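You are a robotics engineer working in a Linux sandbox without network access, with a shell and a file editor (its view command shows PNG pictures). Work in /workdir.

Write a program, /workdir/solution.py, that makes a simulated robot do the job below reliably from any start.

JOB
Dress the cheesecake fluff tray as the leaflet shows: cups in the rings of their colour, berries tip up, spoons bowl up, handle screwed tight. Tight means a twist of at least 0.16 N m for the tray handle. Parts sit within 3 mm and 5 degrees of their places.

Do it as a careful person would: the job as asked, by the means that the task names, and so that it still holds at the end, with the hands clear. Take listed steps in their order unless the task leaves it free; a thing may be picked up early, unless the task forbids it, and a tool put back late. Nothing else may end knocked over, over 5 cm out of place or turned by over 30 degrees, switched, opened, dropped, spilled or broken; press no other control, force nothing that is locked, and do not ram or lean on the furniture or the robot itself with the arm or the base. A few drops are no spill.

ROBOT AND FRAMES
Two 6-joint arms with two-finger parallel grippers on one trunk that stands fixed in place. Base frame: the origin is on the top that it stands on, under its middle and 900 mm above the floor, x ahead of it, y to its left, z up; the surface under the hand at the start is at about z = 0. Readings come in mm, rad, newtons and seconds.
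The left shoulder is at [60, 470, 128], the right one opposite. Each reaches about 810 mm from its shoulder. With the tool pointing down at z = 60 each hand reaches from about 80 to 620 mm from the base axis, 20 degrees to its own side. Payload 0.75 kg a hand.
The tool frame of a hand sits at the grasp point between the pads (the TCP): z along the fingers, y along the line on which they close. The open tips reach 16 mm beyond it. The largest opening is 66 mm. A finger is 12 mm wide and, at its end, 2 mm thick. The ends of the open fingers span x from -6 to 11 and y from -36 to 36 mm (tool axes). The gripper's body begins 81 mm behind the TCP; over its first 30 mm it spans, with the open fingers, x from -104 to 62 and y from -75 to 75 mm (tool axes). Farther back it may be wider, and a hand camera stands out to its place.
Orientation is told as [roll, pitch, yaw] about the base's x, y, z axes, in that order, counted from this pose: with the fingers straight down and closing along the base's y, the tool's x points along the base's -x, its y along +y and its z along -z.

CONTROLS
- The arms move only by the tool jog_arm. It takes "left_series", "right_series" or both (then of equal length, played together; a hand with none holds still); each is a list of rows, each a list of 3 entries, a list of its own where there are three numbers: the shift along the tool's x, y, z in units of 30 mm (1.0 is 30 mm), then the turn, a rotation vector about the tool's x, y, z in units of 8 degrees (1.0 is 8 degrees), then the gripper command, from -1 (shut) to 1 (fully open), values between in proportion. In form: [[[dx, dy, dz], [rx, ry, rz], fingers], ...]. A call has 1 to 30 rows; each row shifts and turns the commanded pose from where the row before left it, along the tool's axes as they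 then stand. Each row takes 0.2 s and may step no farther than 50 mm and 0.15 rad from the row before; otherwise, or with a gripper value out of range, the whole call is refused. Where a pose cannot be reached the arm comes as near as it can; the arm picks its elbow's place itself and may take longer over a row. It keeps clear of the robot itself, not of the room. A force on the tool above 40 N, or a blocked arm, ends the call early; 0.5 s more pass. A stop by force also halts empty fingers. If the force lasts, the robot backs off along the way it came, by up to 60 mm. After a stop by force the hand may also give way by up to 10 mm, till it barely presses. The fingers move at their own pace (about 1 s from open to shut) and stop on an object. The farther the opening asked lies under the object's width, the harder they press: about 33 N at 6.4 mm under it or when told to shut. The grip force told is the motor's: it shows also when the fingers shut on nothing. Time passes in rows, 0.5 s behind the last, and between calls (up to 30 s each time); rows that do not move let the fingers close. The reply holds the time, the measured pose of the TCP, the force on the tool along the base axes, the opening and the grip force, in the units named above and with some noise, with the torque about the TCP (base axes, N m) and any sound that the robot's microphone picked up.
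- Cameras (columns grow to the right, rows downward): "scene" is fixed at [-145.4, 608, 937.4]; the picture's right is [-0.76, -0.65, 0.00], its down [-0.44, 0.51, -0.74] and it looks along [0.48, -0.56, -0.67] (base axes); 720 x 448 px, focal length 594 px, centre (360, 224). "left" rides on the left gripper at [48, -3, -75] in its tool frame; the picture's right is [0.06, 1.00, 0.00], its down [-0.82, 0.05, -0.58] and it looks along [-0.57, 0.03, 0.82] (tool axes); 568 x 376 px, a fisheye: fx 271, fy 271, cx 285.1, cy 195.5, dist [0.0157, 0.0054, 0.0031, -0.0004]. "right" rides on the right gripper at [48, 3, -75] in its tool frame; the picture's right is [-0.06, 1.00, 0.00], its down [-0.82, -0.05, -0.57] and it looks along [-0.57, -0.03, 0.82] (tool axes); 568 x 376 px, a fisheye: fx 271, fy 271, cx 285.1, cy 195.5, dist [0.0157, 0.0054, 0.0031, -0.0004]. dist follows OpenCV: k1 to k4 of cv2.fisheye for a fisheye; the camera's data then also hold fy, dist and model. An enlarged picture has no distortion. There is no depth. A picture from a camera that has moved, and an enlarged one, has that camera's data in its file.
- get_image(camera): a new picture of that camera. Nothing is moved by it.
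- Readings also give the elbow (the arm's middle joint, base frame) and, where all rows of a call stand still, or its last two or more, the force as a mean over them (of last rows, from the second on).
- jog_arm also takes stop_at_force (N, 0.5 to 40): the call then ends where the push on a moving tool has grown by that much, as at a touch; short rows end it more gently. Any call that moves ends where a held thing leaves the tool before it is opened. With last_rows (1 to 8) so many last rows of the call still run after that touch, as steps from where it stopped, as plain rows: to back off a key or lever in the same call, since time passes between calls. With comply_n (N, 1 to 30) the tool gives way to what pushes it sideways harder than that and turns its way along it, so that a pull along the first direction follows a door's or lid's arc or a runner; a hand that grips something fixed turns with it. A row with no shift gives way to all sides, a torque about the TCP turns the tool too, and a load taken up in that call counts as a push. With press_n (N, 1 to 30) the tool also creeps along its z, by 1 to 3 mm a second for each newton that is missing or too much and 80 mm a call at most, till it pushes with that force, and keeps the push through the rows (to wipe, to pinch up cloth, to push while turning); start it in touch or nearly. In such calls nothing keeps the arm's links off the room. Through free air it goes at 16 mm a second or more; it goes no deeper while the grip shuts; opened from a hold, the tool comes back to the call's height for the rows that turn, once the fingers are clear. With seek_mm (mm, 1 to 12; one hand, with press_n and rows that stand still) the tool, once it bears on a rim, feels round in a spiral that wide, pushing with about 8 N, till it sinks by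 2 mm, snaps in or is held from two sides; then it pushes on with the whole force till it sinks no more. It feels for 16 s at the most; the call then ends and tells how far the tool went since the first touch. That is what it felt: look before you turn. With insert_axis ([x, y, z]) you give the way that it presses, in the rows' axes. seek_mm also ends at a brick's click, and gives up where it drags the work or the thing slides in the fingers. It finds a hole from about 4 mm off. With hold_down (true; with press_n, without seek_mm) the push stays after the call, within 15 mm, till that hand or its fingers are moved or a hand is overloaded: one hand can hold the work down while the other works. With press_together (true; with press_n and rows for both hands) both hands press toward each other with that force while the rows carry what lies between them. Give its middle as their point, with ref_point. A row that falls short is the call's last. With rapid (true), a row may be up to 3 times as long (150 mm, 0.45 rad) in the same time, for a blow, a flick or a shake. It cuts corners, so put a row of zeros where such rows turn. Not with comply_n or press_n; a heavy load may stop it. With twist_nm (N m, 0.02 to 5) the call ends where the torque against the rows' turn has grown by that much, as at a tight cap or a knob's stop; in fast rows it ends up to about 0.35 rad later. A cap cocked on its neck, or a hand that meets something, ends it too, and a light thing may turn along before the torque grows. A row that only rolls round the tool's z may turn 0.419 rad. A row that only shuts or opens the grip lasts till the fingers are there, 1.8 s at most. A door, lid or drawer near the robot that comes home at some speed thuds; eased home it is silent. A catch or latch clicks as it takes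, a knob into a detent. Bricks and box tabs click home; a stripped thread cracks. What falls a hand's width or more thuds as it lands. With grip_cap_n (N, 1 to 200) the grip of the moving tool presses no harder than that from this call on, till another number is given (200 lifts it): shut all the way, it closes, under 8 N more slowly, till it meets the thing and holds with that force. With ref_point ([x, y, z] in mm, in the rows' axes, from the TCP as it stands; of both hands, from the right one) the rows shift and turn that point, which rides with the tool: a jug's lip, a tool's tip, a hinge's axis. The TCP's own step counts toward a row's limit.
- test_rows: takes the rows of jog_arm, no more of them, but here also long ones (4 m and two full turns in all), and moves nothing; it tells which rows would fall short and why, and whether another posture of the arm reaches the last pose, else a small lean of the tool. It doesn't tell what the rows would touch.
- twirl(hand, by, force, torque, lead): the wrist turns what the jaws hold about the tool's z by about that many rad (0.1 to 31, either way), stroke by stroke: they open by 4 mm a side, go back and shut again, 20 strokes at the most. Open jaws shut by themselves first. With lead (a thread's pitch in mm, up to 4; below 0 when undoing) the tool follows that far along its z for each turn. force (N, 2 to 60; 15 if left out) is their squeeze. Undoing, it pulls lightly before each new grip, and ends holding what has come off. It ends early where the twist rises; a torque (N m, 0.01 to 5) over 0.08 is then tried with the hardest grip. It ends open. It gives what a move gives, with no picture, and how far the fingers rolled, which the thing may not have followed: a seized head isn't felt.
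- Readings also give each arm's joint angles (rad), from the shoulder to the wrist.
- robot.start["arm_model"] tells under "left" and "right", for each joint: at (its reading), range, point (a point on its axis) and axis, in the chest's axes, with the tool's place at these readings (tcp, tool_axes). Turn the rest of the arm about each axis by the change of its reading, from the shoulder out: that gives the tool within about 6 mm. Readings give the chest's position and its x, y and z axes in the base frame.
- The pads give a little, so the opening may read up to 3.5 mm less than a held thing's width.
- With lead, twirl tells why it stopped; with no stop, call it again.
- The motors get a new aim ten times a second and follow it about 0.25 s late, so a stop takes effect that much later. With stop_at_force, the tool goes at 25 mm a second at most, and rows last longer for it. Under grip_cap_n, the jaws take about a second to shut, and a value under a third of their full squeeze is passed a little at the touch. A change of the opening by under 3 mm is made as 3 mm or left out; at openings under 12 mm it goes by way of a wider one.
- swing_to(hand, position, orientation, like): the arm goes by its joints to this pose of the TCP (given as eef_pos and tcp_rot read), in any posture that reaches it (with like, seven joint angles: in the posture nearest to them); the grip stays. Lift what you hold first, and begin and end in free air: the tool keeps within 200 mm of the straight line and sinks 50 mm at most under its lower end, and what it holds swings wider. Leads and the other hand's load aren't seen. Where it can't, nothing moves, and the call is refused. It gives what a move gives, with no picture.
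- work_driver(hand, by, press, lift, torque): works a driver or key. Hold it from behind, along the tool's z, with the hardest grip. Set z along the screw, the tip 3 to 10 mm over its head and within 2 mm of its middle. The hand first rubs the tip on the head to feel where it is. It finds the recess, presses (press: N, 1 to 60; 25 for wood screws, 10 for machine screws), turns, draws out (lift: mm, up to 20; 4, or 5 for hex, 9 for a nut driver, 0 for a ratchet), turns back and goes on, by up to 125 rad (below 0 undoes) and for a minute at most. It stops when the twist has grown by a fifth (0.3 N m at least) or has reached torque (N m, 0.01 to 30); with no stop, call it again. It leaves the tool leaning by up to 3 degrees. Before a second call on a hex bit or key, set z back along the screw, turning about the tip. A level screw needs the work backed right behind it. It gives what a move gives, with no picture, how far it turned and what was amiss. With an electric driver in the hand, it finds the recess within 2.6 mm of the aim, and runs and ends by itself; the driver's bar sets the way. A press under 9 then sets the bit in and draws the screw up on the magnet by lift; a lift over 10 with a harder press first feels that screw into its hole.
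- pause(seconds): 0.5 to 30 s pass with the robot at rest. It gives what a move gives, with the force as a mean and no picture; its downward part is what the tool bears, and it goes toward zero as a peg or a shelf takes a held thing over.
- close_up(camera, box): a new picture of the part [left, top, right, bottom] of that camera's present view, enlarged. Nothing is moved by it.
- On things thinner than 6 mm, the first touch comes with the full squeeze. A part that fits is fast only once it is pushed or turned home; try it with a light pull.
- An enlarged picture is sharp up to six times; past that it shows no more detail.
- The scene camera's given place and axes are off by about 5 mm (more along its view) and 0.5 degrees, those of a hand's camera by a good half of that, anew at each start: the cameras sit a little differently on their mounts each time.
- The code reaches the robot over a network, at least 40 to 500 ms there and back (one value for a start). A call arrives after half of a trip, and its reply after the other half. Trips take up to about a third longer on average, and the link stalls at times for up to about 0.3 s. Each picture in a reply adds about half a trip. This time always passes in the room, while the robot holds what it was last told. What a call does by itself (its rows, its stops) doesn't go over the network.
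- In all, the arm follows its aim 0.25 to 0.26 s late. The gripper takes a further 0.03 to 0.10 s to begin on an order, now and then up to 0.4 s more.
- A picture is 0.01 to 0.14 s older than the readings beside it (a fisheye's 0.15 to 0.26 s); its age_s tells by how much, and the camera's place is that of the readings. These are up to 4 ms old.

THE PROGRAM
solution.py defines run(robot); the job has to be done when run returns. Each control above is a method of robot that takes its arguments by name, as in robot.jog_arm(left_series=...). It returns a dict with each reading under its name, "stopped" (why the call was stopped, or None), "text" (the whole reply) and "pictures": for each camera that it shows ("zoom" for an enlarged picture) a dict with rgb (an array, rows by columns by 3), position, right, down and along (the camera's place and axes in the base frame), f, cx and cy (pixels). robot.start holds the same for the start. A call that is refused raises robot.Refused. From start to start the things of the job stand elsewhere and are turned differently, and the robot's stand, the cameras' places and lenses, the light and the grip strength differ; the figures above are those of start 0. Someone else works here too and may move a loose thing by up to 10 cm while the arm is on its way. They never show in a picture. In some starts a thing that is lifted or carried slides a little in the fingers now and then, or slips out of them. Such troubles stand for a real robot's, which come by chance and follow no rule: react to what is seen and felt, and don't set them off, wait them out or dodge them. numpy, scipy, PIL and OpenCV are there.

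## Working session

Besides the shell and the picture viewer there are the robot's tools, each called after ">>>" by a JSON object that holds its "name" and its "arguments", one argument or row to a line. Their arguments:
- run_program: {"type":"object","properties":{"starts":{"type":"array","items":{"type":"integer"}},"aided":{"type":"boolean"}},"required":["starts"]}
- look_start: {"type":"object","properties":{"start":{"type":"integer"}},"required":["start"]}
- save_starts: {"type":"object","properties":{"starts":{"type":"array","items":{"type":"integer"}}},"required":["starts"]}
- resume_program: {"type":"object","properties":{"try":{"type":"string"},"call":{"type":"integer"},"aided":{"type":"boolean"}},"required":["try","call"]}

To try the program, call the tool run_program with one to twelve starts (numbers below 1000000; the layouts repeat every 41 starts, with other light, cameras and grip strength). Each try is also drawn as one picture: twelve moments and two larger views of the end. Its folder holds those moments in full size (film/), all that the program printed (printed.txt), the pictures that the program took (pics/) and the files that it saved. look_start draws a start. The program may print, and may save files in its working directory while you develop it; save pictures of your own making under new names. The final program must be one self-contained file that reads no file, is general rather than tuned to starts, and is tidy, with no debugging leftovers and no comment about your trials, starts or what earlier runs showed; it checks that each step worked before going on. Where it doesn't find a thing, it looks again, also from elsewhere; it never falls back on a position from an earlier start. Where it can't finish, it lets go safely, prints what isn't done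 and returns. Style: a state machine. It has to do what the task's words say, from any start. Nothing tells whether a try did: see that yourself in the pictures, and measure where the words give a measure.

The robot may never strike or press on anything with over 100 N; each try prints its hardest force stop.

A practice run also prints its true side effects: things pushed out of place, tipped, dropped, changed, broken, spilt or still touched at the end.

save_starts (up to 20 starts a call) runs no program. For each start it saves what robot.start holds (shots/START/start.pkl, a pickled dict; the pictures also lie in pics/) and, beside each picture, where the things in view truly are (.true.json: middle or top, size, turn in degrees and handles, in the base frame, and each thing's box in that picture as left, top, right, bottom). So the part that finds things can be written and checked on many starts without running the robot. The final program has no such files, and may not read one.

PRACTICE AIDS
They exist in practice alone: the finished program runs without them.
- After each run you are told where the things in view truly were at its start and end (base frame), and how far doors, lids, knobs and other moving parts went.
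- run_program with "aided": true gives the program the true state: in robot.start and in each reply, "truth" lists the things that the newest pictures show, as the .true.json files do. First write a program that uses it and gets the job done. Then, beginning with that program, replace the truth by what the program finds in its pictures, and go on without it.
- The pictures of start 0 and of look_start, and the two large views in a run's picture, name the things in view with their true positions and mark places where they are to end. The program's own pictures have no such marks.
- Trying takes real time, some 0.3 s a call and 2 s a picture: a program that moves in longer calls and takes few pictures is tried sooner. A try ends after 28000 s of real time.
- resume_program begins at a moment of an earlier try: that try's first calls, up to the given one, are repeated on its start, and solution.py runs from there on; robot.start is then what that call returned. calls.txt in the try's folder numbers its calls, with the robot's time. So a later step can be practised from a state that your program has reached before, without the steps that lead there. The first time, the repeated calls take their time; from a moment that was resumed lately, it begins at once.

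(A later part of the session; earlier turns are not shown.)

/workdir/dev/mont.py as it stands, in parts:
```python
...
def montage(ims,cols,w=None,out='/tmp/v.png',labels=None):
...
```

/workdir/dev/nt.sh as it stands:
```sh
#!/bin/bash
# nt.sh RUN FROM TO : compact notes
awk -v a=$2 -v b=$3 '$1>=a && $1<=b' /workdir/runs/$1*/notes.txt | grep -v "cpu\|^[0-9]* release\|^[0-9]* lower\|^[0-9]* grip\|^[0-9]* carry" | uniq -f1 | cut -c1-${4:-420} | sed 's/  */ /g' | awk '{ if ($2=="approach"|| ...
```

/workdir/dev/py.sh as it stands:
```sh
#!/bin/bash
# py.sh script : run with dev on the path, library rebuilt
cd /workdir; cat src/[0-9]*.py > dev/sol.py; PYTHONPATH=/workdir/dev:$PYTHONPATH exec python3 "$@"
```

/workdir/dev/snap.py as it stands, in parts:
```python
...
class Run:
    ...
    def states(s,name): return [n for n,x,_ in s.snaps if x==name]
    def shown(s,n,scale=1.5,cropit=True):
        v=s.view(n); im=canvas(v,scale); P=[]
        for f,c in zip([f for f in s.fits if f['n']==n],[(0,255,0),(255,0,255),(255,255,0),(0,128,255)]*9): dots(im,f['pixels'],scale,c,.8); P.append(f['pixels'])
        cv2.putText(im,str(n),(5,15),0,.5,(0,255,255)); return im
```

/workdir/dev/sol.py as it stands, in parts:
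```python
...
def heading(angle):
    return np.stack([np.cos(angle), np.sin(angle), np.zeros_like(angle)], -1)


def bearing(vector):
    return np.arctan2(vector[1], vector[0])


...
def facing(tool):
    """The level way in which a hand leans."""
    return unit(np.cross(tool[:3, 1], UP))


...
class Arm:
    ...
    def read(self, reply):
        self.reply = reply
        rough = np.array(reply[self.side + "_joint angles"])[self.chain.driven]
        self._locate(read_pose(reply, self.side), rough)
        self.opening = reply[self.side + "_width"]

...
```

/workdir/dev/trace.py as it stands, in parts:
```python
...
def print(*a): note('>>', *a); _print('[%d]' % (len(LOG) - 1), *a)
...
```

```bash
cd /workdir && sed -i 's|s/0\\\.\\(\[0-9\]\\)/.\\1/g;|s/\\([^0-9]\\)0\\.\\([0-9]\\)/\\1.\\2/g;|' dev/nt.sh && cat dev/nt.sh | tail -1 | cut -c300- && cat src/45_shapes.py
```

```text
n%s",$0; else { n=$1; $1=""; printf " |%s%s",($2=="fit"?n:""),$0 } }' | sed 's/believed/b/g; s/\.0,/,/g; s/\.0\]/]/g; s/ fit /f/g; s/\[ /[/g; s/\([^0-9]\)0\.\([0-9]\)/\1.\2/g; s/-0\. /0 /g; s/-0\.\]/0]/g' | uniq -f1; echo
# ---------------------------------------------------------------- things and their outlines

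class Shape:
    """A solid lofted about z from (radius, height) levels, with its foot at the origin.

    rings are circles (radius, height) that show as lines, and glass is a clear shape round it.
    With thickness, the half thickness along x at each level, the sections are flat bars.
    """

    def __init__(self, levels, rings=(), thickness=None, glass=None, red=False, facets=36):
        radii, heights = np.array(levels, float).T
        run = np.r_[0, np.cumsum(np.hypot(np.diff(radii), np.diff(heights)))]
        marks = np.unique(np.concatenate([np.linspace(a, b, int((b - a) / 3) + 2) for a, b in zip(run, run[1:])]))
        self.radii, self.heights = np.interp(marks, run, radii), np.interp(marks, run, heights)
        self.radius, self.height, self.red, self.flat = radii.max(), heights.max(), red, thickness is not None
        self.glass, self.roughness = glass, 0.9 if red else 0.25
        if self.flat:
            widths = np.c_[np.interp(marks, run, thickness), self.radii, 0 * marks]
            sections = widths[:, None] * [[1, 1, 0], [-1, 1, 0], [-1, -1, 0], [1, -1, 0]]
        else:
            sections = self.radii[:, None, None] * around(facets)
        self.mesh = sections + self.heights[:, None, None] * UP
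        beside = np.roll(self.mesh, -1, 1)
        normals = unit(np.cross(beside[:-1] - self.mesh[1:], beside[1:] - self.mesh[:-1]))
        caps = np.broadcast_to(UP, normals[:1].shape)
        self.normals = np.concatenate([-caps, normals, caps])
        self.rings = np.reshape([radius * around(facets) + height * UP for radius, height in rings], (-1, facets, 3))

    def edges(self, eye):
        """Middles, spans and outward ways of the edges that show from an eye in the shape's frame."""
        mesh, normals = self.mesh, self.normals
        front = np.sum(normals * (eye - np.concatenate([mesh[:1], mesh])), -1) > 0
        level = front[:-1] != front[1:]
        upright = (front != np.roll(front, 1, 1))[1:-1]
        starts = np.vstack([mesh[level], mesh[:-1][upright], self.rings.reshape(-1, 3)])
        ends = np.vstack([np.roll(mesh, -1, 1)[level], mesh[1:][upright], np.roll(self.rings, -1, 1).reshape(-1, 3)])
        outward = np.vstack([(normals[:-1] + normals[1:])[level], (normals + np.roll(normals, 1, 1))[1:-1][upright],
                             self.rings.reshape(-1, 3) * [1, 1, 0]])
        own = (starts + ends) / 2, ends - starts, unit(outward)
        return [np.vstack(pair) for pair in zip(own, self.glass.edges(eye))] if self.glass else own

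    def corners(self, pose):
        return apply(pose, np.vstack([part.mesh.reshape(-1, 3) for part in (self, self.glass) if part]))

    def resting(self, rotation, point):
        """The pose at which the shape, turned like this, has its middle over a point and touches down at its height."""
        pose = frame(point - rotation[:, 2] * self.height / 2, rotation)
        return shifted(pose, UP * (point[2] - self.corners(pose)[:, 2].min()))

    def hides(self, eye, points, slack):
        """Which points lie behind the solid, grown by slack; all in the shape's frame."""
        way = points - eye
        nearest = -(way[:, :2] @ eye[:2]) / (np.sum(way[:, :2] ** 2, 1) + 1e-9)
        shares = np.c_[nearest, (self.heights - eye[2]) / (way[:, 2:] + 1e-9)]
        probes = eye + shares[..., None] * way[:, None]
        radius = np.interp(probes[..., 2], self.heights, self.radii)
        inside = (np.hypot(probes[..., 0], probes[..., 1]) < radius + slack) & (shares > 0)
        inside &= (probes[..., 2] > self.heights[0] - 0.01) & (probes[..., 2] < self.height + 0.01)
        return np.any(inside & ((1 - shares) * np.linalg.norm(way, axis=1)[:, None] > 1.0), 1)


CUP = Shape([(20.2, 0), (20.2, 14), (22.6, 19), (24.7, 26), (25.8, 32), (26.3, 38), (26.3, 62.5), (22.5, 66.6)],
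            [(26.6, 62.5)], glass=Shape([(24.5, 18), (27.2, 27), (28.2, 36), (28.2, 62)]))
BERRY = Shape([(8, 0), (11.8, 3), (13.5, 9), (13.2, 15), (11.5, 21.5), (7.7, 27), (3.5, 31), (0.8, 32.3)], red=True)
SPOON = Shape([(3.9, 0), (3.5, 28), (2.5, 73), (6, 76), (9, 81.5), (10, 88), (9, 94.5), (6, 100), (2.2, 102.6)],
              thickness=[1.25, 1.25, 1.25, 0.9, 0.7, 0.7, 0.7, 0.7, 0.6])
HANDLE = Shape([(9, 0), (9, 12), (5, 19), (5, 111), (10, 112), (14, 118), (15, 132), (12, 142)],
               [(9, 12), (12, 142)])
TUBE = Shape([(9, 0), (9, 26)], [(8.8, 26), (5.6, 26), (4.5, 25)], facets=24)
SLEEVE = Shape([(7.9, 0), (7.9, 28)], [(7.9, 28), (6.5, 28), (4.6, 26.5)], facets=24)
RING = Shape([(29, -0.1), (29, 0)], [(22.6, 0)], facets=48)
PLATE = Shape([(120, -10), (120, 0)], [(120, 0)], facets=144)
STUD = Shape([(11.1, 0), (11.1, 3.5), (4, 3.6), (4, 16)], [(11.1, 3.5)], facets=24)


def behind_fingers(view, points):
    """Which points the fingers of the hand that took the picture hide."""
    planes = np.array([[0, 0, 1, 16.5], [-1, 0, 0.4, 8.5], [1, 0, 0.26, 14.7],
                       [0, -1, -0.1, -0.8], [0, 1, 0.48, 10.5], [0, 0, -1, 70]])
    hidden = np.zeros(len(points), bool)
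    for side in (-1, 1):
        local = apply(invert(view.hand), np.vstack([view.eye, points])) * [1, side, 1] - [0, view.opening / 2, 0]
        beyond = local @ planes[:, :3].T - planes[:, 3]
        at_eye, at_point = beyond[0], beyond[1:]
        share = at_eye / (at_eye - at_point + 1e-9)
        enter = np.where(at_eye > 0, np.where(at_point > 0, 2, share), 0).max(1)
        hidden |= enter < np.where(at_point > 0, share, 1).min(1)
    return hidden


def in_sight(view, points):
    """The pixels of the points, and which of them the picture shows past the fingers."""
    pixels = view.project(points)
    return pixels, view.contains(pixels) & ~behind_fingers(view, points.reshape(-1, 3)).reshape(pixels.shape[:-1])


def redness(rgb):
    return np.log((rgb[..., 0] + 8) / (rgb[..., 1] + 8))


def red_mask(view):
    """How surely each pixel shows a berry; its seeds are filled in."""
    mask = np.clip((redness(cv2.GaussianBlur(view.rgb, (0, 0), 0.6)) - 0.35) / 0.6, 0, 1)
    size = 2 * int(view.focal / 100) + 1
    return cv2.morphologyEx(mask, cv2.MORPH_CLOSE, cv2.getStructuringElement(cv2.MORPH_ELLIPSE, (size, size)))


def gradients(image):
    return cv2.Sobel(image, cv2.CV_32F, 1, 0) / 8, cv2.Sobel(image, cv2.CV_32F, 0, 1) / 8


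def line_field(rgb):
    """The sharp edges of a picture as vectors at twice their angle."""
    mix = np.float32([[0.33, 1.5, 0], [0.34, -1.5, 1.5], [0.33, 0, -1.5]])
    gx, gy = gradients(cv2.GaussianBlur(np.log(rgb + 20) @ mix, (0, 0), 0.9))
    power = np.sum(gx ** 2 + gy ** 2, -1)
    around_it = cv2.GaussianBlur(power, (0, 0), 2.5) + 4 * np.percentile(power, 35) + 1e-6
    way = unit(np.stack([np.sum(gx ** 2 - gy ** 2, -1), np.sum(2 * gx * gy, -1)], -1))
    return way * np.clip(power / around_it - 0.7, 0, 1.5)[..., None]


def edge_field(view, red, blur=0):
    """A picture's line field, or with red the outward ways of its red patches."""
    if (red, blur) not in view.fields:
        if blur:
            field = cv2.GaussianBlur(edge_field(view, red), (0, 0), blur) * np.hypot(1, blur)
        elif red:
            field = -4 * np.stack(gradients(cv2.GaussianBlur(red_mask(view), (0, 0), 1.0)), -1)
        else:
            field = line_field(view.rgb)
        view.fields[red, blur] = field.astype(np.float32)
    return view.fields[red, blur]


class Outline:
    """The edges that parts (shape, pose) should show in a picture, and how they move with a twist about origin."""

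    def __init__(self, view, parts, origin, others=()):
        self.view, self.red = view, parts[0][0].red
        pieces = []
        for shape, pose in parts:
            points, spans, outward = shape.edges(apply(invert(pose), view.eye))
            pieces.append((apply(pose, points), spans @ pose[:3, :3].T, outward @ pose[:3, :3].T))
        points, spans, outward = (np.vstack(column) for column in zip(*pieces))
        pixels = view.project(points)
        spans = view.project(points + spans / 2) - view.project(points - spans / 2)
        lengths = np.linalg.norm(spans, axis=1)
        keep = view.contains(pixels)
        for shape, pose in parts:
            if not shape.flat:
                keep &= ~shape.hides(*(apply(invert(pose), p) for p in (view.eye, points)), -0.6)
        whole = np.sum(lengths[keep | ~view.contains(pixels)])
        keep &= ~behind_fingers(view, points)
        for shape, pose in others:
            if keep.any() and in_the_way(view.eye, points[keep], pose[:3, 3] + pose[:3, 2] * shape.height / 2,
                                         np.hypot(shape.radius, shape.height / 2)):
                keep &= ~shape.hides(*(apply(invert(pose), p) for p in (view.eye, points)), 0.5)
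        self.points, self.pixels, self.lengths = points[keep], pixels[keep], lengths[keep]
        self.shown = self.lengths.sum() / (whole + 1e-9)
        shifts = np.stack([view.project(self.points + 0.1 * axis) - self.pixels for axis in np.eye(3)], -1) * 10
        self.motion = np.concatenate([shifts, np.cross((self.points - origin)[:, None], shifts)], -1)
        normals = unit(spans[keep, ::-1] * [1, -1])
        self.normals = normals * np.sign(np.einsum("nk,nkj,nj->n", normals, shifts, outward[keep]) + 1e-9)[:, None]
        x, y = self.normals.T
        self.probes = self.normals if self.red else np.c_[x ** 2 - y ** 2, 2 * x * y]
        self.across = np.einsum("nk,nkj->nj", self.normals, self.motion)

    def response(self, pixels, blur=0):
        """How well the picture's edges agree with each edge of the outline, put at these pixels."""
        field = self.view.colours(pixels, edge_field(self.view, self.red, blur))
        return np.einsum("...nk,nk->...n", field, self.probes) * self.view.contains(pixels, 1)

    def merit(self, pixels, slack):
        """The mean response of the outline put at these pixels, each good to slack mm."""
        blur = max(1, round(self.view.scale(self.points.mean(0)) * slack))
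        return np.clip(self.response(pixels, blur), -0.5, 1.0) @ self.lengths / self.lengths.sum()

    def nearest_edges(self, reach):
        """For each edge, how far off along its normal the picture shows one, and how strongly."""
        offsets = np.arange(-2 * reach - 1.5, 2 * reach + 1.6, 0.5)
        response = np.maximum(self.response(self.pixels + offsets[:, None, None] * self.normals), 0)
        peak = np.clip((response * np.exp(-0.5 * (offsets / reach) ** 2)[:, None]).argmax(0), 3, len(offsets) - 4)
        window = peak + np.arange(-3, 4)[:, None]
        near = np.take_along_axis(response, window, 0) ** 2
        return np.sum(near * offsets[window], 0) / (near.sum(0) + 1e-9), np.minimum(np.sqrt(near.max(0)) / 0.5, 1)


def in_the_way(eye, points, centre, radius):
    way = points - eye
    share = np.clip(way @ (centre - eye) / np.sum(way ** 2, 1), 0, 1)
    return np.linalg.norm(eye + share[:, None] * way - centre, axis=1).min() < radius


def covariance(shift, turn, axes=np.eye(3)):
    """The covariance of a twist with these standard deviations along and about the given axes."""
    basis = np.kron(np.eye(2), axes) * np.r_[np.broadcast_to(shift, 3), np.broadcast_to(turn, 3)]
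    return basis @ basis.T + 1e-10 * np.eye(6)


class Fit:
    """Where a picture shows rigid parts (shape, pose) that are expected, with some doubt, to stand about pose.

    Holds the pose found, the information on it, the share of the outline that is in view
    (shown) and the share of that which the picture bears out (score).
    """

    TRIALS = 2500

    def __init__(self, view, parts, pose, doubt, others=()):
        self.view, self.expected, self.others = view, pose, others
        self.parts = [(shape, invert(pose) @ place) for shape, place in parts]
        self.stiffness = np.linalg.inv(doubt)
        self.pose, self.information, self.score, self.shown = pose, np.zeros((6, 6)), 0.0, 0.0
        roughness = view.scale(pose[:3, 3]) * parts[0][0].roughness
        self.grain, self.play = max(1.0, roughness), roughness if parts[0][0].red else 0.1
        outline = self.outline()
        if len(outline.points) >= 12:
            self.pose = nudge(pose, self._search(outline, doubt))
            self._refine()

    def outline(self):
        return Outline(self.view, [(shape, self.pose @ place) for shape, place in self.parts],
                       self.pose[:3, 3], self.others)

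    def _search(self, outline, doubt):
        """The best of many twists, tried ever closer round the best so far on an ever sharper picture."""
        random = np.random.default_rng(0)
        weights = outline.lengths / outline.lengths.sum()
        effect = (outline.across.T * weights) @ outline.across
        blur = int(np.clip(np.sqrt(np.trace(effect @ doubt)) / 4, 1, 8))
        twists, scatter = np.zeros((1, 6)), 1.6 * doubt
        for blur in np.maximum([blur, (blur + 1) // 2, (blur + 3) // 4, 1], int(self.grain / 2)).tolist():
            steps = random.normal(size=(self.TRIALS, 6)) @ np.linalg.cholesky(scatter).T
            twists = np.vstack([twists, twists[np.arange(self.TRIALS) % len(twists)] + steps])
            moved = (twists @ outline.motion.reshape(-1, 6).T).reshape(len(twists), -1, 2) + outline.pixels
            merit = np.minimum(outline.response(moved, blur), 1.0) @ weights
            merit = merit - 0.006 * np.sum(twists @ self.stiffness * twists, 1)
            twists = twists[np.argsort(-merit)[:40]]
            scatter = np.linalg.inv(4 * self.stiffness + effect / (0.7 * blur) ** 2)
        return twists[0]

    def _refine(self):
        """Least squares on the nearest edges, allowing the outline to be a little wider or more oval than modelled."""
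        stiffness = np.diag(np.r_[np.zeros(6), np.full(3, self.play ** -2)])
        stiffness[:6, :6] = self.stiffness
        for reach in np.array([2.5, 2.0, 1.5, 1.5]) * self.grain:
            outline = self.outline()
            if len(outline.points) < 12:
                self.score = 0.0
                return
            offsets, strength = outline.nearest_edges(reach)
            weights = strength * np.minimum(outline.lengths / 12, 1)
            x, y = outline.normals.T
            effect = np.c_[outline.across, np.ones(len(x)), x ** 2 - y ** 2, 2 * x * y]
            change, drift = np.zeros(9), np.r_[difference(self.pose, self.expected), np.zeros(3)]
            for _ in range(5):
                misfit = offsets - effect @ change
                weighted = effect.T * weights / (0.6 * self.grain ** 2 + misfit ** 2)
                normal = weighted @ effect + stiffness
                change = np.linalg.solve(normal, weighted @ offsets - stiffness @ drift)
            self.pose = nudge(self.pose, change[:6])
            self.information = np.linalg.inv(np.linalg.inv(normal)[:6, :6]) - self.stiffness
            borne_out = strength * np.exp(-0.5 * (misfit / (1.2 * self.grain)) ** 2)
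            self.score, self.shown = float(borne_out @ outline.lengths / outline.lengths.sum()), outline.shown


def observe(views, parts, pose, doubt, others=(), camera=(1.3, 0.006)):
    """Weighs what several pictures show of the parts. Gives their pose, the doubt left and the mean score.

    camera tells how far each picture's pose may be off, in mm and rad.
    """
    camera_doubt = covariance(*camera)
    parts = [(shape, invert(pose) @ place) for shape, place in parts]
    borne_out = shown = 0.0
    for view in views:
        fit = Fit(view, [(shape, pose @ place) for shape, place in parts], pose, doubt + camera_doubt, others)
        borne_out, shown = borne_out + fit.score * fit.shown, shown + fit.shown
        if fit.score > 0.3 and fit.shown > 0.3:
            pose = nudge(pose, doubt @ np.linalg.solve(doubt + camera_doubt, difference(fit.pose, pose)))
            doubt = np.linalg.inv(np.linalg.inv(doubt) + loosen(fit.information, *camera))
    return pose, doubt, borne_out / max(shown, 0.6)


def likeliest(views, shape, poses, others, slack):
    """Of these poses of a shape, each good to slack mm, the one that the pictures bear out best."""
    def merit(pose):
        borne_out, shown = 0.0, 0.3
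        for view in views:
            outline = Outline(view, [(shape, pose)], pose[:3, 3], others)
            if outline.shown > 0.2:
                borne_out += outline.shown * outline.merit(outline.pixels[None], slack)[0]
                shown += outline.shown
        return borne_out / shown

    return max(poses, key=merit)
```

```bash
cd /workdir && cat > dev/show.py <<'EOF'
import sys; from snap import *
r=Run(sys.argv[1]); ns=[int(x) for x in sys.argv[2:]]
ims=[]
for n in ns:
    while r.log[n]['name'] not in('get_image','close_up'): n+=1
    ims.append(r.shown(n,1.0))
montage(ims,3,w=500,labels=['']*len(ims))
EOF
bash dev/py.sh dev/show.py 023_start10 668 669 671 672 683 684
```

```text
(no output)
```

View /tmp/v.png

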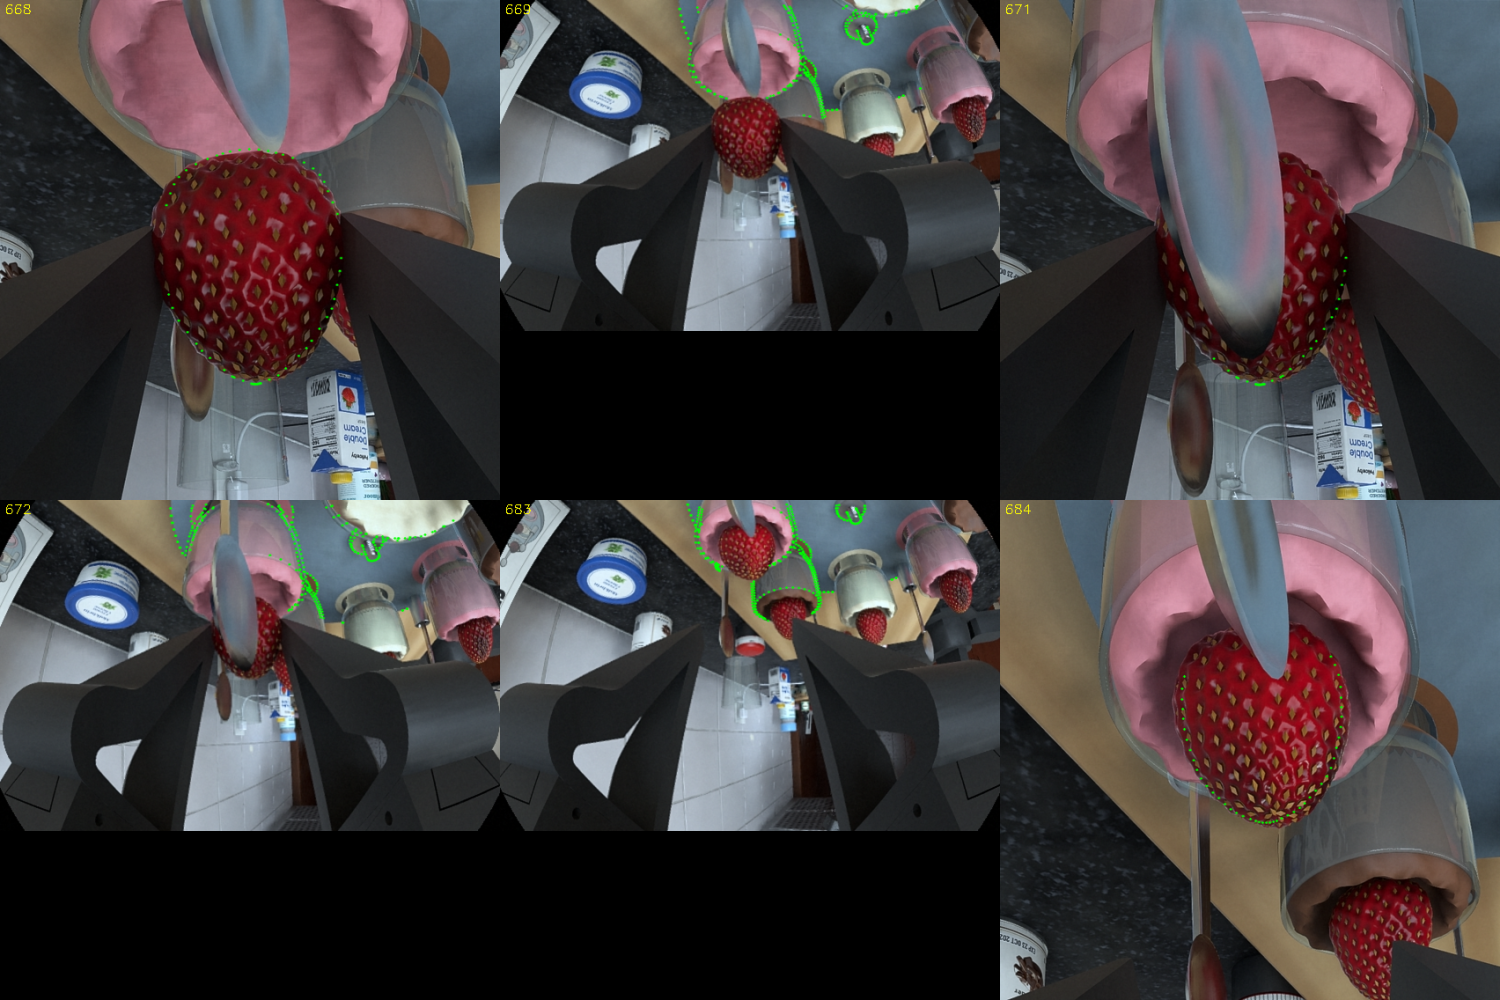

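```bash
cd /workdir && cat > dev/berr.py <<'EOF'
import sys,re; from snap import *
def merged(r,a,b):
    T=[]
    for n in range(a,b+1):
        for t in r.log[n]['reply'].get('truth') or []:
            if r.log[n]['name'] in('get_image','close_up') and not any(u['name']==t['name'] and np.linalg.norm(np.array(u['centre'])-t['centre'])<4 for u in T): T.append(t)
    return T
if __name__=='__main__':
  for name in sys.argv[1:]:
    r=Run(name); L=open('/workdir/runs/%s/notes.txt'%name).read().split('\n'); st=None
    for l in L:
        w=l.split()
        if len(w)>1 and w[1] in('inspect','check'): st=(w[1],int(w[0]))
        m=re.match(r'(\d+) +judge be \[(.*?)\] (\S+) \[(.*?)\]',l)
        if m:
            n=int(m[1]); spot=np.array(m[2].split(),float); off=np.array(m[4].split(),float)
            T=merged(r,st[1]+1,n); 
            tray=[t for t in T if 'tray' in t['name']]
            near=lambda k:[np.array(t['centre'][:2]) for t in T if k in t['name'] and np.linalg.norm(t['centre'][:2]-spot)<14]
            b,c=near('berry'),near('cup')
            if b and tray:
                tr=tray[0]; W=np.array(tr['centre'][:2])+80*heading(np.radians(tr['yaw']+60*np.arange(6)))[:,:2]; w=W[np.linalg.norm(W-b[0],axis=1).argmin()]
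                print(name[-2:],n,st[0][:2],spot,'meas',off[:2],'true/cup',b[0]-c[0] if c else None,'true/well',b[0]-w,'err',off[:2]-(b[0]-w))
EOF
bash dev/py.sh dev/berr.py 023_start5 023_start7 023_start8 023_start10
```

```text
t5 449 ch [252.  31.] meas [-2.4 -1.4] true/cup [0. 0.] true/well [0.3 0. ] err [-2.7 -1.4]
t5 472 ch [391. -48.] meas [-0.3  0.1] true/cup [0. 0.] true/well [0.7 1. ] err [-1.  -0.9]
t5 518 ch [252. -49.] meas [-1.7 -1.8] true/cup [ 0. -2.] true/well [ 0.3 -1. ] err [-2.  -0.8]
t5 564 ch [322. -88.] meas [-0.3  0.7] true/cup [1. 2.] true/well [1. 2.] err [-1.3 -1.3]
t5 589 in [252.  31.] meas [-1.5 -0.4] true/cup [0. 0.] true/well [0.3 0. ] err [-1.8 -0.4]
t5 589 in [252. -49.] meas [-1.5 -1.5] true/cup [ 0. -2.] true/well [ 0.3 -1. ] err [-1.8 -0.5]
t5 589 in [322. -88.] meas [0.5 0.6] true/cup [1. 2.] true/well [1. 2.] err [-0.5 -1.4]
t5 589 in [391. -48.] meas [-1.6  0.9] true/cup [0. 0.] true/well [0.7 1. ] err [-2.3 -0.1]
t5 641 ch [253. -48.] meas [-2.  -1.5] true/cup [0. 0.] true/well [0.3 1. ] err [-2.3 -2.5]
t5 666 in [252.  32.] meas [-1.3 -0.3] true/cup [0. 0.] true/well [0.3 0. ] err [-1.6 -0.3]
t5 666 in [253. -48.] meas [-1.8 -0.2] true/cup [0. 0.] true/well [0.3 1. ] err [-2.1 -1.2]
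t5 666 in [322. -88.] meas [0.6 0.6] true/cup [1. 2.] true/well [1. 2.] err [-0.4 -1.4]
t5 666 in [391. -47.] meas [-1.4  0.8] true/cup [0. 0.] true/well [ 0.7 -0. ] err [-2.1  0.8]
t5 864 in [252.  32.] meas [-1.5 -0.2] true/cup [0. 0.] true/well [0.3 0. ] err [-1.8 -0.2]
t5 864 in [252. -48.] meas [-1.6  0.1] true/cup [0. 0.] true/well [0.3 1. ] err [-1.9 -0.9]
t5 864 in [322. -88.] meas [0.6 0.7] true/cup [0. 2.] true/well [0. 2.] err [ 0.6 -1.3]
t5 864 in [391. -48.] meas [-1.5  0.9] true/cup [0. 0.] true/well [ 0.7 -0. ] err [-2.2  0.9]
t5 954 in [251.  30.] meas [-1.4 -0.3] true/cup [0. 0.] true/well [0.3 0. ] err [-1.7 -0.3]
t5 954 in [251. -50.] meas [-1.5  0.1] true/cup [0. 0.] true/well [0.3 1. ] err [-1.8 -0.9]
t5 954 in [321. -90.] meas [0.7 0.7] true/cup [0. 2.] true/well [0. 2.] err [ 0.7 -1.3]
t5 954 in [390. -50.] meas [-1.2  0.9] true/cup [0. 0.] true/well [ 0.7 -0. ] err [-1.9  0.9]
t7 554 ch [400.  83.] meas [-2.1 -0. ] true/cup [1. 0.] true/well [0.7 1. ] err [-2.8 -1. ]
t7 602 ch [261.  82.] meas [ 0.1 -0.6] true/cup [0. 0.] true/well [ 0.3 -1. ] err [-0.2  0.4]
t7 621 ch [400.   3.] meas [-0.1  1.8] true/cup [0. 0.] true/well [ 0.7 -1. ] err [-0.8  2.8]
t7 783 ch [262.   2.] meas [-4.5 -0.1] true/cup [-4.  0.] true/well [-3.7 -1. ] err [-0.8  0.9]
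t7 808 in [400.  83.] meas [-0.  -0.3] true/cup [1. 0.] true/well [0.7 1. ] err [-0.7 -1.3]
t7 808 in [261.  82.] meas [-0.5 -0.8] true/cup [0. 0.] true/well [ 0.3 -1. ] err [-0.8  0.2]
t7 808 in [262.   2.] meas [-5.  -1.5] true/cup [-4.  0.] true/well [-3.7 -1. ] err [-1.3 -0.5]
t7 808 in [400.   3.] meas [-0.7  0.6] true/cup [0. 0.] true/well [ 0.7 -1. ] err [-1.4  1.6]
t7 872 ch [261.   2.] meas [0.3 3. ] true/cup [2. 2.] true/well [2.3 1. ] err [-2.  2.]
t7 897 in [400.  82.] meas [-0.2  0.1] true/cup [1. 0.] true/well [0.7 1. ] err [-0.9 -0.9]
t7 897 in [261.  82.] meas [-0.3 -0.5] true/cup [0. 0.] true/well [ 0.3 -1. ] err [-0.6  0.5]
t7 897 in [261.   2.] meas [-0.1  1. ] true/cup [2. 2.] true/well [2.3 1. ] err [-2.4 -0. ]
t7 897 in [400.   2.] meas [-0.5  0.8] true/cup [0. 0.] true/well [ 0.7 -1. ] err [-1.2  1.8]
t7 1060 in [400.  82.] meas [-0.3 -0.2] true/cup [1. 1.] true/well [1.7 2. ] err [-2.  -2.2]
t7 1060 in [261.  82.] meas [-0.3 -0.7] true/cup [0. 0.] true/well [0.3 0. ] err [-0.6 -0.7]
t7 1060 in [261.   2.] meas [0.3 0.7] true/cup [1. 2.] true/well [1.3 2. ] err [-1.  -1.3]
t7 1060 in [400.   2.] meas [-0.5  0.4] true/cup [0. 0.] true/well [-0.3 -1. ] err [-0.2  1.4]
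t8 449 ch [400. -50.] meas [-1.9  0.2] true/cup [0. 0.] true/well [ 0.7 -0. ] err [-2.6  0.2]
t8 473 ch [262.  31.] meas [-0.2 -1. ] true/cup [0. 0.] true/well [0.3 0. ] err [-0.5 -1. ]
t8 495 ch [331. -90.] meas [-0.8  1.2] true/cup [0. 1.] true/well [0. 0.] err [-0.8  1.2]
t8 606 ch [262. -49.] meas [-2.1 -1.5] true/cup [ 0. -1.] true/well [-0.7 -1. ] err [-1.4 -0.5]
t8 631 in [262.  31.] meas [-0.1 -1.3] true/cup [0. 0.] true/well [0.3 0. ] err [-0.4 -1.3]
t8 631 in [262. -49.] meas [-1.2 -0.9] true/cup [ 0. -1.] true/well [-0.7 -1. ] err [-0.5  0.1]
t8 631 in [331. -90.] meas [-0.9  0.2] true/cup [0. 1.] true/well [0. 0.] err [-0.9  0.2]
t8 631 in [400. -50.] meas [-3.4 -0.9] true/cup [0. 0.] true/well [ 0.7 -0. ] err [-4.1 -0.9]
t8 660 ch [400. -50.] meas [-1.4 -0.1] true/cup [0. 0.] true/well [ 0.7 -0. ] err [-2.1 -0.1]
t8 685 in [262.  30.] meas [-0.1 -1. ] true/cup [0. 0.] true/well [0.3 0. ] err [-0.4 -1. ]
t8 685 in [262. -50.] meas [-1.3 -1.1] true/cup [ 0. -1.] true/well [-0.7 -1. ] err [-0.6 -0.1]
t8 685 in [331. -90.] meas [-1.   0.2] true/cup [0. 1.] true/well [0. 0.] err [-1.   0.2]
t8 685 in [400. -50.] meas [-0.8 -0.3] true/cup [0. 0.] true/well [ 0.7 -0. ] err [-1.5 -0.3]
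t8 813 in [262.  30.] meas [ 0.1 -1. ] true/cup [0. 0.] true/well [0.3 0. ] err [-0.2 -1. ]
t8 813 in [262. -50.] meas [-1.1 -0.9] true/cup [ 0. -1.] true/well [-0.7 -1. ] err [-0.4  0.1]
t8 813 in [331. -90.] meas [-0.8  0.1] true/cup [0. 1.] true/well [-1.  0.] err [0.2 0.1]
t8 813 in [400. -50.] meas [-0.9 -0.4] true/cup [0. 0.] true/well [-0.3 -1. ] err [-0.6  0.6]
10 657 ch [254.  31.] meas [-0.7 -1.5] true/cup [0. 0.] true/well [-0.7  0. ] err [ 0.  -1.5]
10 684 ch [392. -50.] meas [-1.7 -3.2] true/cup [0. 0.] true/well [-0.3  1. ] err [-1.4 -4.2]
10 705 ch [254. -49.] meas [-1.5 -1.2] true/cup [-1.  0.] true/well [-0.7 -1. ] err [-0.8 -0.2]
10 762 ch [323. -90.] meas [ 0.1 -3.3] true/cup [ 0. -2.] true/well [ 1. -3.] err [-0.9 -0.3]
10 787 in [254.  31.] meas [-2.2 -0.7] true/cup [0. 0.] true/well [-0.7  0. ] err [-1.5 -0.7]
10 787 in [254. -49.] meas [-2.  -1.5] true/cup [-1.  0.] true/well [-0.7 -1. ] err [-1.3 -0.5]
10 787 in [323. -90.] meas [-0.4 -3.4] true/cup [ 0. -2.] true/well [ 1. -3.] err [-1.4 -0.4]
10 787 in [392. -50.] meas [-1.7 -1.6] true/cup [0. 0.] true/well [-0.3  1. ] err [-1.4 -2.6]
10 812 ch [254.  31.] meas [-0.8  1.4] true/cup [0. 0.] true/well [-0.7 -1. ] err [-0.1  2.4]
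10 831 ch [392. -50.] meas [-5.2 -2.4] true/cup [0. 0.] true/well [-0.3  1. ] err [-4.9 -3.4]
10 847 ch [253. -49.] meas [-1.3  0.4] true/cup [0. 3.] true/well [0.3 2. ] err [-1.6 -1.6]
10 938 ch [322. -89.] meas [-0.2  0.8] true/cup [2. 1.] true/well [3. 0.] err [-3.2  0.8]
10 961 ch [392. -50.] meas [-3.2 -0.2] true/cup [0. 0.] true/well [-0.3 -0. ] err [-2.9 -0.2]
10 986 in [254.  31.] meas [-1.3  0.4] true/cup [0. 0.] true/well [-0.7 -1. ] err [-0.6  1.4]
10 986 in [253. -49.] meas [-1.5  1. ] true/cup [0. 3.] true/well [0.3 2. ] err [-1.8 -1. ]
10 986 in [322. -89.] meas [ 2.2 -0.9] true/cup [2. 1.] true/well [3. 0.] err [-0.8 -0.9]
10 986 in [392. -50.] meas [-0.7  1.2] true/cup [0. 0.] true/well [-0.3 -0. ] err [-0.4  1.2]
10 1007 ch [323. -90.] meas [-2.3 -0.9] true/cup [0. 0.] true/well [ 1. -1.] err [-3.3  0.1]
10 1032 in [254.  30.] meas [-1.1  0.4] true/cup [0. 0.] true/well [-0.7 -1. ] err [-0.4  1.4]
10 1032 in [254. -50.] meas [-1.7  1. ] true/cup [0. 3.] true/well [0.3 2. ] err [-2. -1.]
10 1032 in [323. -90.] meas [ 0.2 -1.5] true/cup [0. 0.] true/well [ 1. -1.] err [-0.8 -0.5]
10 1032 in [392. -50.] meas [-0.7  1.2] true/cup [0. 0.] true/well [-0.3 -0. ] err [-0.4  1.2]
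10 1048 ch [253. -50.] meas [-2.3 -2.2] true/cup [-2.  1.] true/well [-1.7  0. ] err [-0.6 -2.2]
10 1073 in [254.  30.] meas [-1.1  0.4] true/cup [0. 0.] true/well [-0.7 -1. ] err [-0.4  1.4]
10 1073 in [253. -50.] meas [-2.7 -0.7] true/cup [-2.  1.] true/well [-1.7  0. ] err [-1.  -0.7]
10 1073 in [323. -90.] meas [ 0.3 -1.5] true/cup [0. 0.] true/well [ 1. -1.] err [-0.7 -0.5]
10 1073 in [392. -50.] meas [-0.6  1.3] true/cup [0. 0.] true/well [-0.3 -0. ] err [-0.3  1.3]
10 1090 ch [253. -50.] meas [-2.3 -2.1] true/cup [-2.  1.] true/well [-1.7  0. ] err [-0.6 -2.1]
10 1115 in [253.  30.] meas [-1.1  0.4] true/cup [0. 0.] true/well [-0.7 -1. ] err [-0.4  1.4]
10 1115 in [253. -50.] meas [-2.8 -0.4] true/cup [-2.  1.] true/well [-1.7  0. ] err [-1.1 -0.4]
10 1115 in [322. -90.] meas [ 0.4 -1.4] true/cup [0. 0.] true/well [ 1. -1.] err [-0.6 -0.4]
10 1115 in [392. -50.] meas [-0.7  1.2] true/cup [0. 0.] true/well [-0.3 -0. ] err [-0.4  1.2]
10 1129 ch [253. -50.] meas [-0.6 -1.3] true/cup [0. 2.] true/well [0.3 1. ] err [-0.9 -2.3]
10 1154 in [254.  30.] meas [-1.2  0.4] true/cup [0. 0.] true/well [-0.7 -1. ] err [-0.5  1.4]
10 1154 in [253. -50.] meas [-0.8 -0.2] true/cup [0. 2.] true/well [0.3 1. ] err [-1.1 -1.2]
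10 1154 in [323. -90.] meas [ 0.3 -1.5] true/cup [0. 0.] true/well [ 1. -1.] err [-0.7 -0.5]
10 1154 in [392. -50.] meas [-0.7  1.2] true/cup [0. 0.] true/well [-0.3 -0. ] err [-0.4  1.2]
10 1287 in [254.  30.] meas [-1.1  0.5] true/cup [0. 0.] true/well [-0.7  0. ] err [-0.4  0.5]
10 1287 in [253. -50.] meas [-0.7  0.1] true/cup [0. 2.] true/well [0.3 2. ] err [-1.  -1.9]
10 1287 in [323. -90.] meas [ 0.2 -1.6] true/cup [1. 0.] true/well [1. 0.] err [-0.8 -1.6]
10 1287 in [392. -50.] meas [-0.7  1.1] true/cup [0. 0.] true/well [-0.3  1. ] err [-0.4  0.1]
```

```bash
cd /workdir && cat > dev/bseq.py <<'EOF'
import sys,re; from snap import *
for name in sys.argv[1:]:
    r=Run(name)
    for n in r.states('release'):
        j=r.job(n,'release')
        if j.part.name!='berry': continue
        spot=j.table.spot(j.seat); out=[]
        for k in range(n-3,n+5):
            T=r.log[k]['reply'].get('truth') or []
            near=lambda key:[t for t in T if key in t['name'] and np.linalg.norm(t['centre'][:2]-spot[:2])<14]
            b,c=near('berry'),near('cup')
            if b and c: out.append('%s%d,%d,%d/%d'%('*' if k==n else '',*(np.array(b[0]['centre'])-c[0]['centre']-[0,0,43]),b[0]['tilt']))
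        if out: print(name[-2:],n,spot[:2].round(),'az %d'%np.degrees(bearing(facing(j.part.arm.pose))),'w %.1f'%j.part.arm.opening,' '.join(out))
EOF
bash dev/py.sh dev/bseq.py 023_start5 023_start7 023_start8 023_start10
```

```text
t5 445 [252.  31.] az 49 w 25.2 0,0,-43/0 0,0,-43/0 0,0,-43/0 *0,0,-43/0 0,0,-43/0 0,0,-43/0 0,0,-43/0 0,0,-43/0
t5 468 [391. -48.] az 70 w 25.9 0,0,-43/0 0,0,-43/0 0,0,-43/0 *0,0,-43/0 0,0,-43/0 0,0,-43/0 0,0,-43/0 0,0,-43/0
t5 514 [252. -49.] az 110 w 24.8 0,-2,9/1 1,-2,9/1 1,-2,3/1 *0,-2,0/1 0,-2,0/0 0,-2,0/0 0,-2,0/0 0,-2,0/0
t5 560 [322. -88.] az 10 w 26.6 0,1,10/1 1,1,3/1 -1,1,2/1 *0,2,2/1 1,2,0/0 1,2,0/0 1,2,0/0 1,2,0/0
t5 637 [253. -48.] az 100 w 25.9 1,0,3/0 0,-1,0/0 1,0,2/0 *0,0,0/0 0,0,0/0 0,0,0/0 0,0,0/0 0,0,0/0
t7 550 [400.  83.] az 29 w 25.1 1,2,4/0 1,2,4/0 1,1,1/0 *1,1,0/1 1,0,0/0 1,0,0/0 1,0,0/0 1,0,0/0
t7 598 [261.  82.] az 49 w 25.5 0,0,-43/0 0,0,-43/0 0,0,-43/0 *0,0,-43/0 0,0,-43/0 0,0,-43/0 0,0,-43/0 0,0,-43/0
t7 617 [400.   3.] az 70 w 25.5 0,0,-43/0 0,0,-43/0 0,0,-43/0 *0,0,-43/0 0,0,-43/0 0,0,-43/0 0,0,-43/0 0,0,-43/0
t7 779 [262.   2.] az 109 w 25.5 2,-3,4/21 1,-3,2/21 1,-3,3/20 *1,-2,1/18 -4,0,0/0 -4,0,0/0 -4,0,0/0 -4,0,0/0
t7 868 [261.   2.] az -59 w 24.7 -4,0,0/0 -5,0,0/0 0,3,3/0 *1,2,0/0 2,2,0/0 2,2,0/0 2,2,0/0 2,2,0/0
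t8 445 [400. -50.] az 69 w 26.2 0,0,-43/0 0,0,-43/0 0,0,-43/0 *0,0,-43/0 0,0,-43/0 0,0,-43/0 0,0,-43/0 0,0,-43/0
t8 469 [262.  31.] az 49 w 26.2 0,0,-43/0 0,0,-43/0 0,0,-43/0 *0,0,-43/0 0,0,-43/0 0,0,-43/0 0,0,-43/0 0,0,-43/0
t8 491 [331. -90.] az 9 w 25.9 0,1,11/0 0,0,11/0 1,-1,5/0 *0,0,2/0 0,1,0/0 0,1,0/0 0,1,0/0 0,1,0/0
t8 602 [262. -49.] az 111 w 27.0 0,-2,10/0 -1,-1,5/0 0,-1,2/0 *0,-1,0/1 0,-1,0/0 0,-1,0/0 0,-1,0/0 0,-1,0/0
t8 656 [400. -50.] az 60 w 27.3 0,0,-43/0 0,0,-43/0 0,0,-43/0 *0,0,-43/0 0,0,-43/0 0,0,-43/0 0,0,-43/0 0,0,-43/0
10 653 [254.  31.] az 49 w 25.5 0,0,-43/0 0,0,-43/0 0,0,-43/0 *0,0,-43/0 0,0,-43/0 0,0,-43/0 0,0,-43/0 0,0,-43/0
10 680 [392. -50.] az 69 w 27.0 0,0,-43/0 0,0,-43/0 0,0,-43/0 *0,0,-43/0 0,0,-43/0 0,0,-43/0 0,0,-43/0 0,0,-43/0
10 701 [254. -49.] az 110 w 25.1 0,0,9/1 -1,2,2/1 -1,1,3/1 *0,0,0/1 -1,0,0/0 -1,0,0/0 -1,0,0/0 -1,0,0/0
10 758 [323. -90.] az -93 w 27.7 0,-1,10/1 0,-1,3/1 0,0,3/1 *0,1,1/1 0,-3,0/2 0,-2,0/0 0,-2,0/0 0,-2,0/0
10 808 [254.  31.] az -99 w 25.1 0,0,-43/0 0,0,-43/0 0,0,-43/0 *0,0,-43/2 0,0,-43/2 0,0,-43/0 0,0,-43/0 0,0,-43/0
10 827 [392. -50.] az 61 w 25.8 0,0,-43/0 0,0,-43/0 0,0,-43/0 *0,0,-43/0 0,0,-43/0 0,0,-43/0 0,0,-43/0 0,0,-43/0
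10 843 [253. -49.] az 100 w 23.9 0,3,2/2 0,2,4/2 0,3,2/2 *0,3,0/1 0,3,0/0 0,3,0/0 0,3,0/0 0,3,0/0
10 934 [322. -89.] az 16 w 25.1 1,0,2/1 1,0,2/1 1,1,2/1 *2,1,0/0 2,1,0/0 2,1,0/0 2,1,0/0 2,1,0/0
10 957 [392. -50.] az 70 w 25.8 0,0,-43/0 0,0,-43/0 0,0,-43/0 *0,0,-43/0 0,0,-43/0 0,0,-43/0 0,0,-43/0 0,0,-43/0
10 1003 [323. -90.] az 17 w 25.1 1,0,3/1 1,1,3/1 1,1,4/1 *0,0,0/1 0,0,0/0 0,0,0/0 0,0,0/0 0,0,0/0
10 1044 [253. -50.] az 100 w 24.3 0,3,0/0 -2,2,0/0 0,1,3/0 *-1,0,0/0 -2,1,0/0 -2,1,0/0 -2,1,0/0 -2,1,0/0
10 1086 [253. -50.] az 99 w 25.8 0,1,3/0 -1,1,3/0 -1,1,4/0 *-2,1,1/0 -2,1,0/0 -2,1,0/0 -2,1,0/0 -2,1,0/0
10 1125 [253. -50.] az 99 w 25.1 -2,1,0/0 -3,1,0/0 0,2,3/0 *0,2,0/0 0,2,0/0 0,2,0/0 0,2,0/0 0,2,0/0
```

```bash
cd /workdir && sed -i "s/near('berry')/near('garnish')/" dev/berr.py dev/bseq.py && bash dev/py.sh dev/berr.py 023_start5 023_start7 023_start8 023_start10 | awk '{k=$1" "$4" "$5" "$3; if (k!=last[$4$5$3$1]||1) print}' | grep " in " | sed 's/true\/well.*err/err/' | awk '!s[$1 $4 $5 $10 $11 $12]++' | head -50;  bash dev/py.sh dev/bseq.py 023_start5 023_start7 023_start8 023_start10 | grep -v "az.*zzz" | cut -c1-110 | awk '$3~/\[(39|40)/ && $4~/^(-4|-5|3|2)/ || $4~/^(31|82|30)/'
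```

```text
t5 589 in [252.  31.] meas [-1.5 -0.4] true/cup [-1.  1.] err [-0.8 -1.4]
t5 589 in [252. -49.] meas [-1.5 -1.5] true/cup [ 0. -2.] err [-1.8 -0.5]
t5 589 in [322. -88.] meas [0.5 0.6] true/cup [1. 2.] err [-0.5 -1.4]
t5 666 in [252.  32.] meas [-1.3 -0.3] true/cup [-1.  1.] err [-0.6 -1.3]
t5 666 in [253. -48.] meas [-1.8 -0.2] true/cup [0. 0.] err [-2.1 -1.2]
t5 864 in [252. -48.] meas [-1.6  0.1] true/cup [0. 0.] err [-1.9 -0.9]
t5 864 in [322. -88.] meas [0.6 0.7] true/cup [0. 2.] err [ 0.6 -1.3]
t5 954 in [251.  30.] meas [-1.4 -0.3] true/cup [-1.  1.] err [-0.7 -1.3]
t5 954 in [251. -50.] meas [-1.5  0.1] true/cup [0. 0.] err [-1.8 -0.9]
t5 954 in [321. -90.] meas [0.7 0.7] true/cup [0. 2.] err [ 0.7 -1.3]
t7 808 in [400.  83.] meas [-0.  -0.3] true/cup [1. 0.] err [-0.7 -1.3]
t7 808 in [262.   2.] meas [-5.  -1.5] true/cup [-4.  0.] err [-1.3 -0.5]
t7 808 in [400.   3.] meas [-0.7  0.6] true/cup [1. 2.] err [-2.4 -0.4]
t7 897 in [400.  82.] meas [-0.2  0.1] true/cup [1. 0.] err [-0.9 -0.9]
t7 897 in [261.   2.] meas [-0.1  1. ] true/cup [2. 2.] err [-2.4 -0. ]
t7 897 in [400.   2.] meas [-0.5  0.8] true/cup [1. 2.] err [-2.2 -0.2]
t7 1060 in [400.  82.] meas [-0.3 -0.2] true/cup [1. 1.] err [-2.  -2.2]
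t7 1060 in [261.   2.] meas [0.3 0.7] true/cup [1. 2.] err [-1.  -1.3]
t7 1060 in [400.   2.] meas [-0.5  0.4] true/cup [2. 2.] err [-2.2 -0.6]
t8 631 in [262.  31.] meas [-0.1 -1.3] true/cup [1. 0.] err [-1.4 -1.3]
t8 631 in [262. -49.] meas [-1.2 -0.9] true/cup [ 0. -1.] err [-0.5  0.1]
t8 631 in [331. -90.] meas [-0.9  0.2] true/cup [0. 1.] err [-0.9  0.2]
t8 685 in [262.  30.] meas [-0.1 -1. ] true/cup [1. 0.] err [-1.4 -1. ]
t8 685 in [262. -50.] meas [-1.3 -1.1] true/cup [ 0. -1.] err [-0.6 -0.1]
t8 813 in [262.  30.] meas [ 0.1 -1. ] true/cup [0. 1.] err [-0.2 -2. ]
10 787 in [254. -49.] meas [-2.  -1.5] true/cup [-1.  0.] err [-1.3 -0.5]
10 787 in [323. -90.] meas [-0.4 -3.4] true/cup [ 0. -2.] err [-1.4 -0.4]
10 787 in [392. -50.] meas [-1.7 -1.6] true/cup [ 0. -2.] err [-1.4 -0.6]
10 986 in [253. -49.] meas [-1.5  1. ] true/cup [0. 3.] err [-1.8 -1. ]
10 986 in [322. -89.] meas [ 2.2 -0.9] true/cup [2. 1.] err [-0.8 -0.9]
10 986 in [392. -50.] meas [-0.7  1.2] true/cup [1. 2.] err [-1.4 -0.8]
10 1032 in [254. -50.] meas [-1.7  1. ] true/cup [0. 3.] err [-2. -1.]
10 1032 in [323. -90.] meas [ 0.2 -1.5] true/cup [0. 0.] err [-0.8 -0.5]
10 1073 in [253. -50.] meas [-2.7 -0.7] true/cup [-2.  1.] err [-1.  -0.7]
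10 1115 in [322. -90.] meas [ 0.4 -1.4] true/cup [0. 0.] err [-0.6 -0.4]
10 1154 in [253. -50.] meas [-0.8 -0.2] true/cup [0. 2.] err [-1.1 -1.2]
10 1287 in [323. -90.] meas [ 0.2 -1.6] true/cup [1. 0.] err [-0.8 -1.6]
10 1287 in [392. -50.] meas [-0.7  1.1] true/cup [0. 2.] err [-0.4 -1.9]
t5 445 [252.  31.] az 49 w 25.2 0,1,10/1 0,2,4/1 0,2,4/1 *-1,1,0/1 -1,1,0/0 -1,1,0/0 -1,1,0/0 -1,1,0/0
t7 617 [400.   3.] az 70 w 25.5 1,2,8/1 1,2,9/0 1,2,2/1 *1,2,1/1 1,2,0/0 1,2,0/0 1,2,0/0 1,2,0/0
t8 469 [262.  31.] az 49 w 26.2 -1,0,5/1 -1,0,5/1 -1,0,5/1 *0,0,2/1 1,0,0/0 1,0,0/0 1,0,0/0 1,0,0/0
10 680 [392. -50.] az 69 w 27.0 1,-2,5/0 0,-2,5/0 0,-2,5/0 *0,-1,0/0 0,-2,0/0 0,-2,0/0 0,-2,0/0 0,-2,0/0
10 827 [392. -50.] az 61 w 25.8 2,-1,3/2 2,-2,3/2 1,-1,4/2 *0,-1,1/2 -1,-1,0/0 -1,-1,0/0 -1,-1,0/0 -1,-1,0/0
10 957 [392. -50.] az 70 w 25.8 2,1,9/2 1,2,9/2 1,2,1/2 *1,2,0/1 1,2,0/0 1,2,0/0 1,2,0/0 1,2,0/0
```

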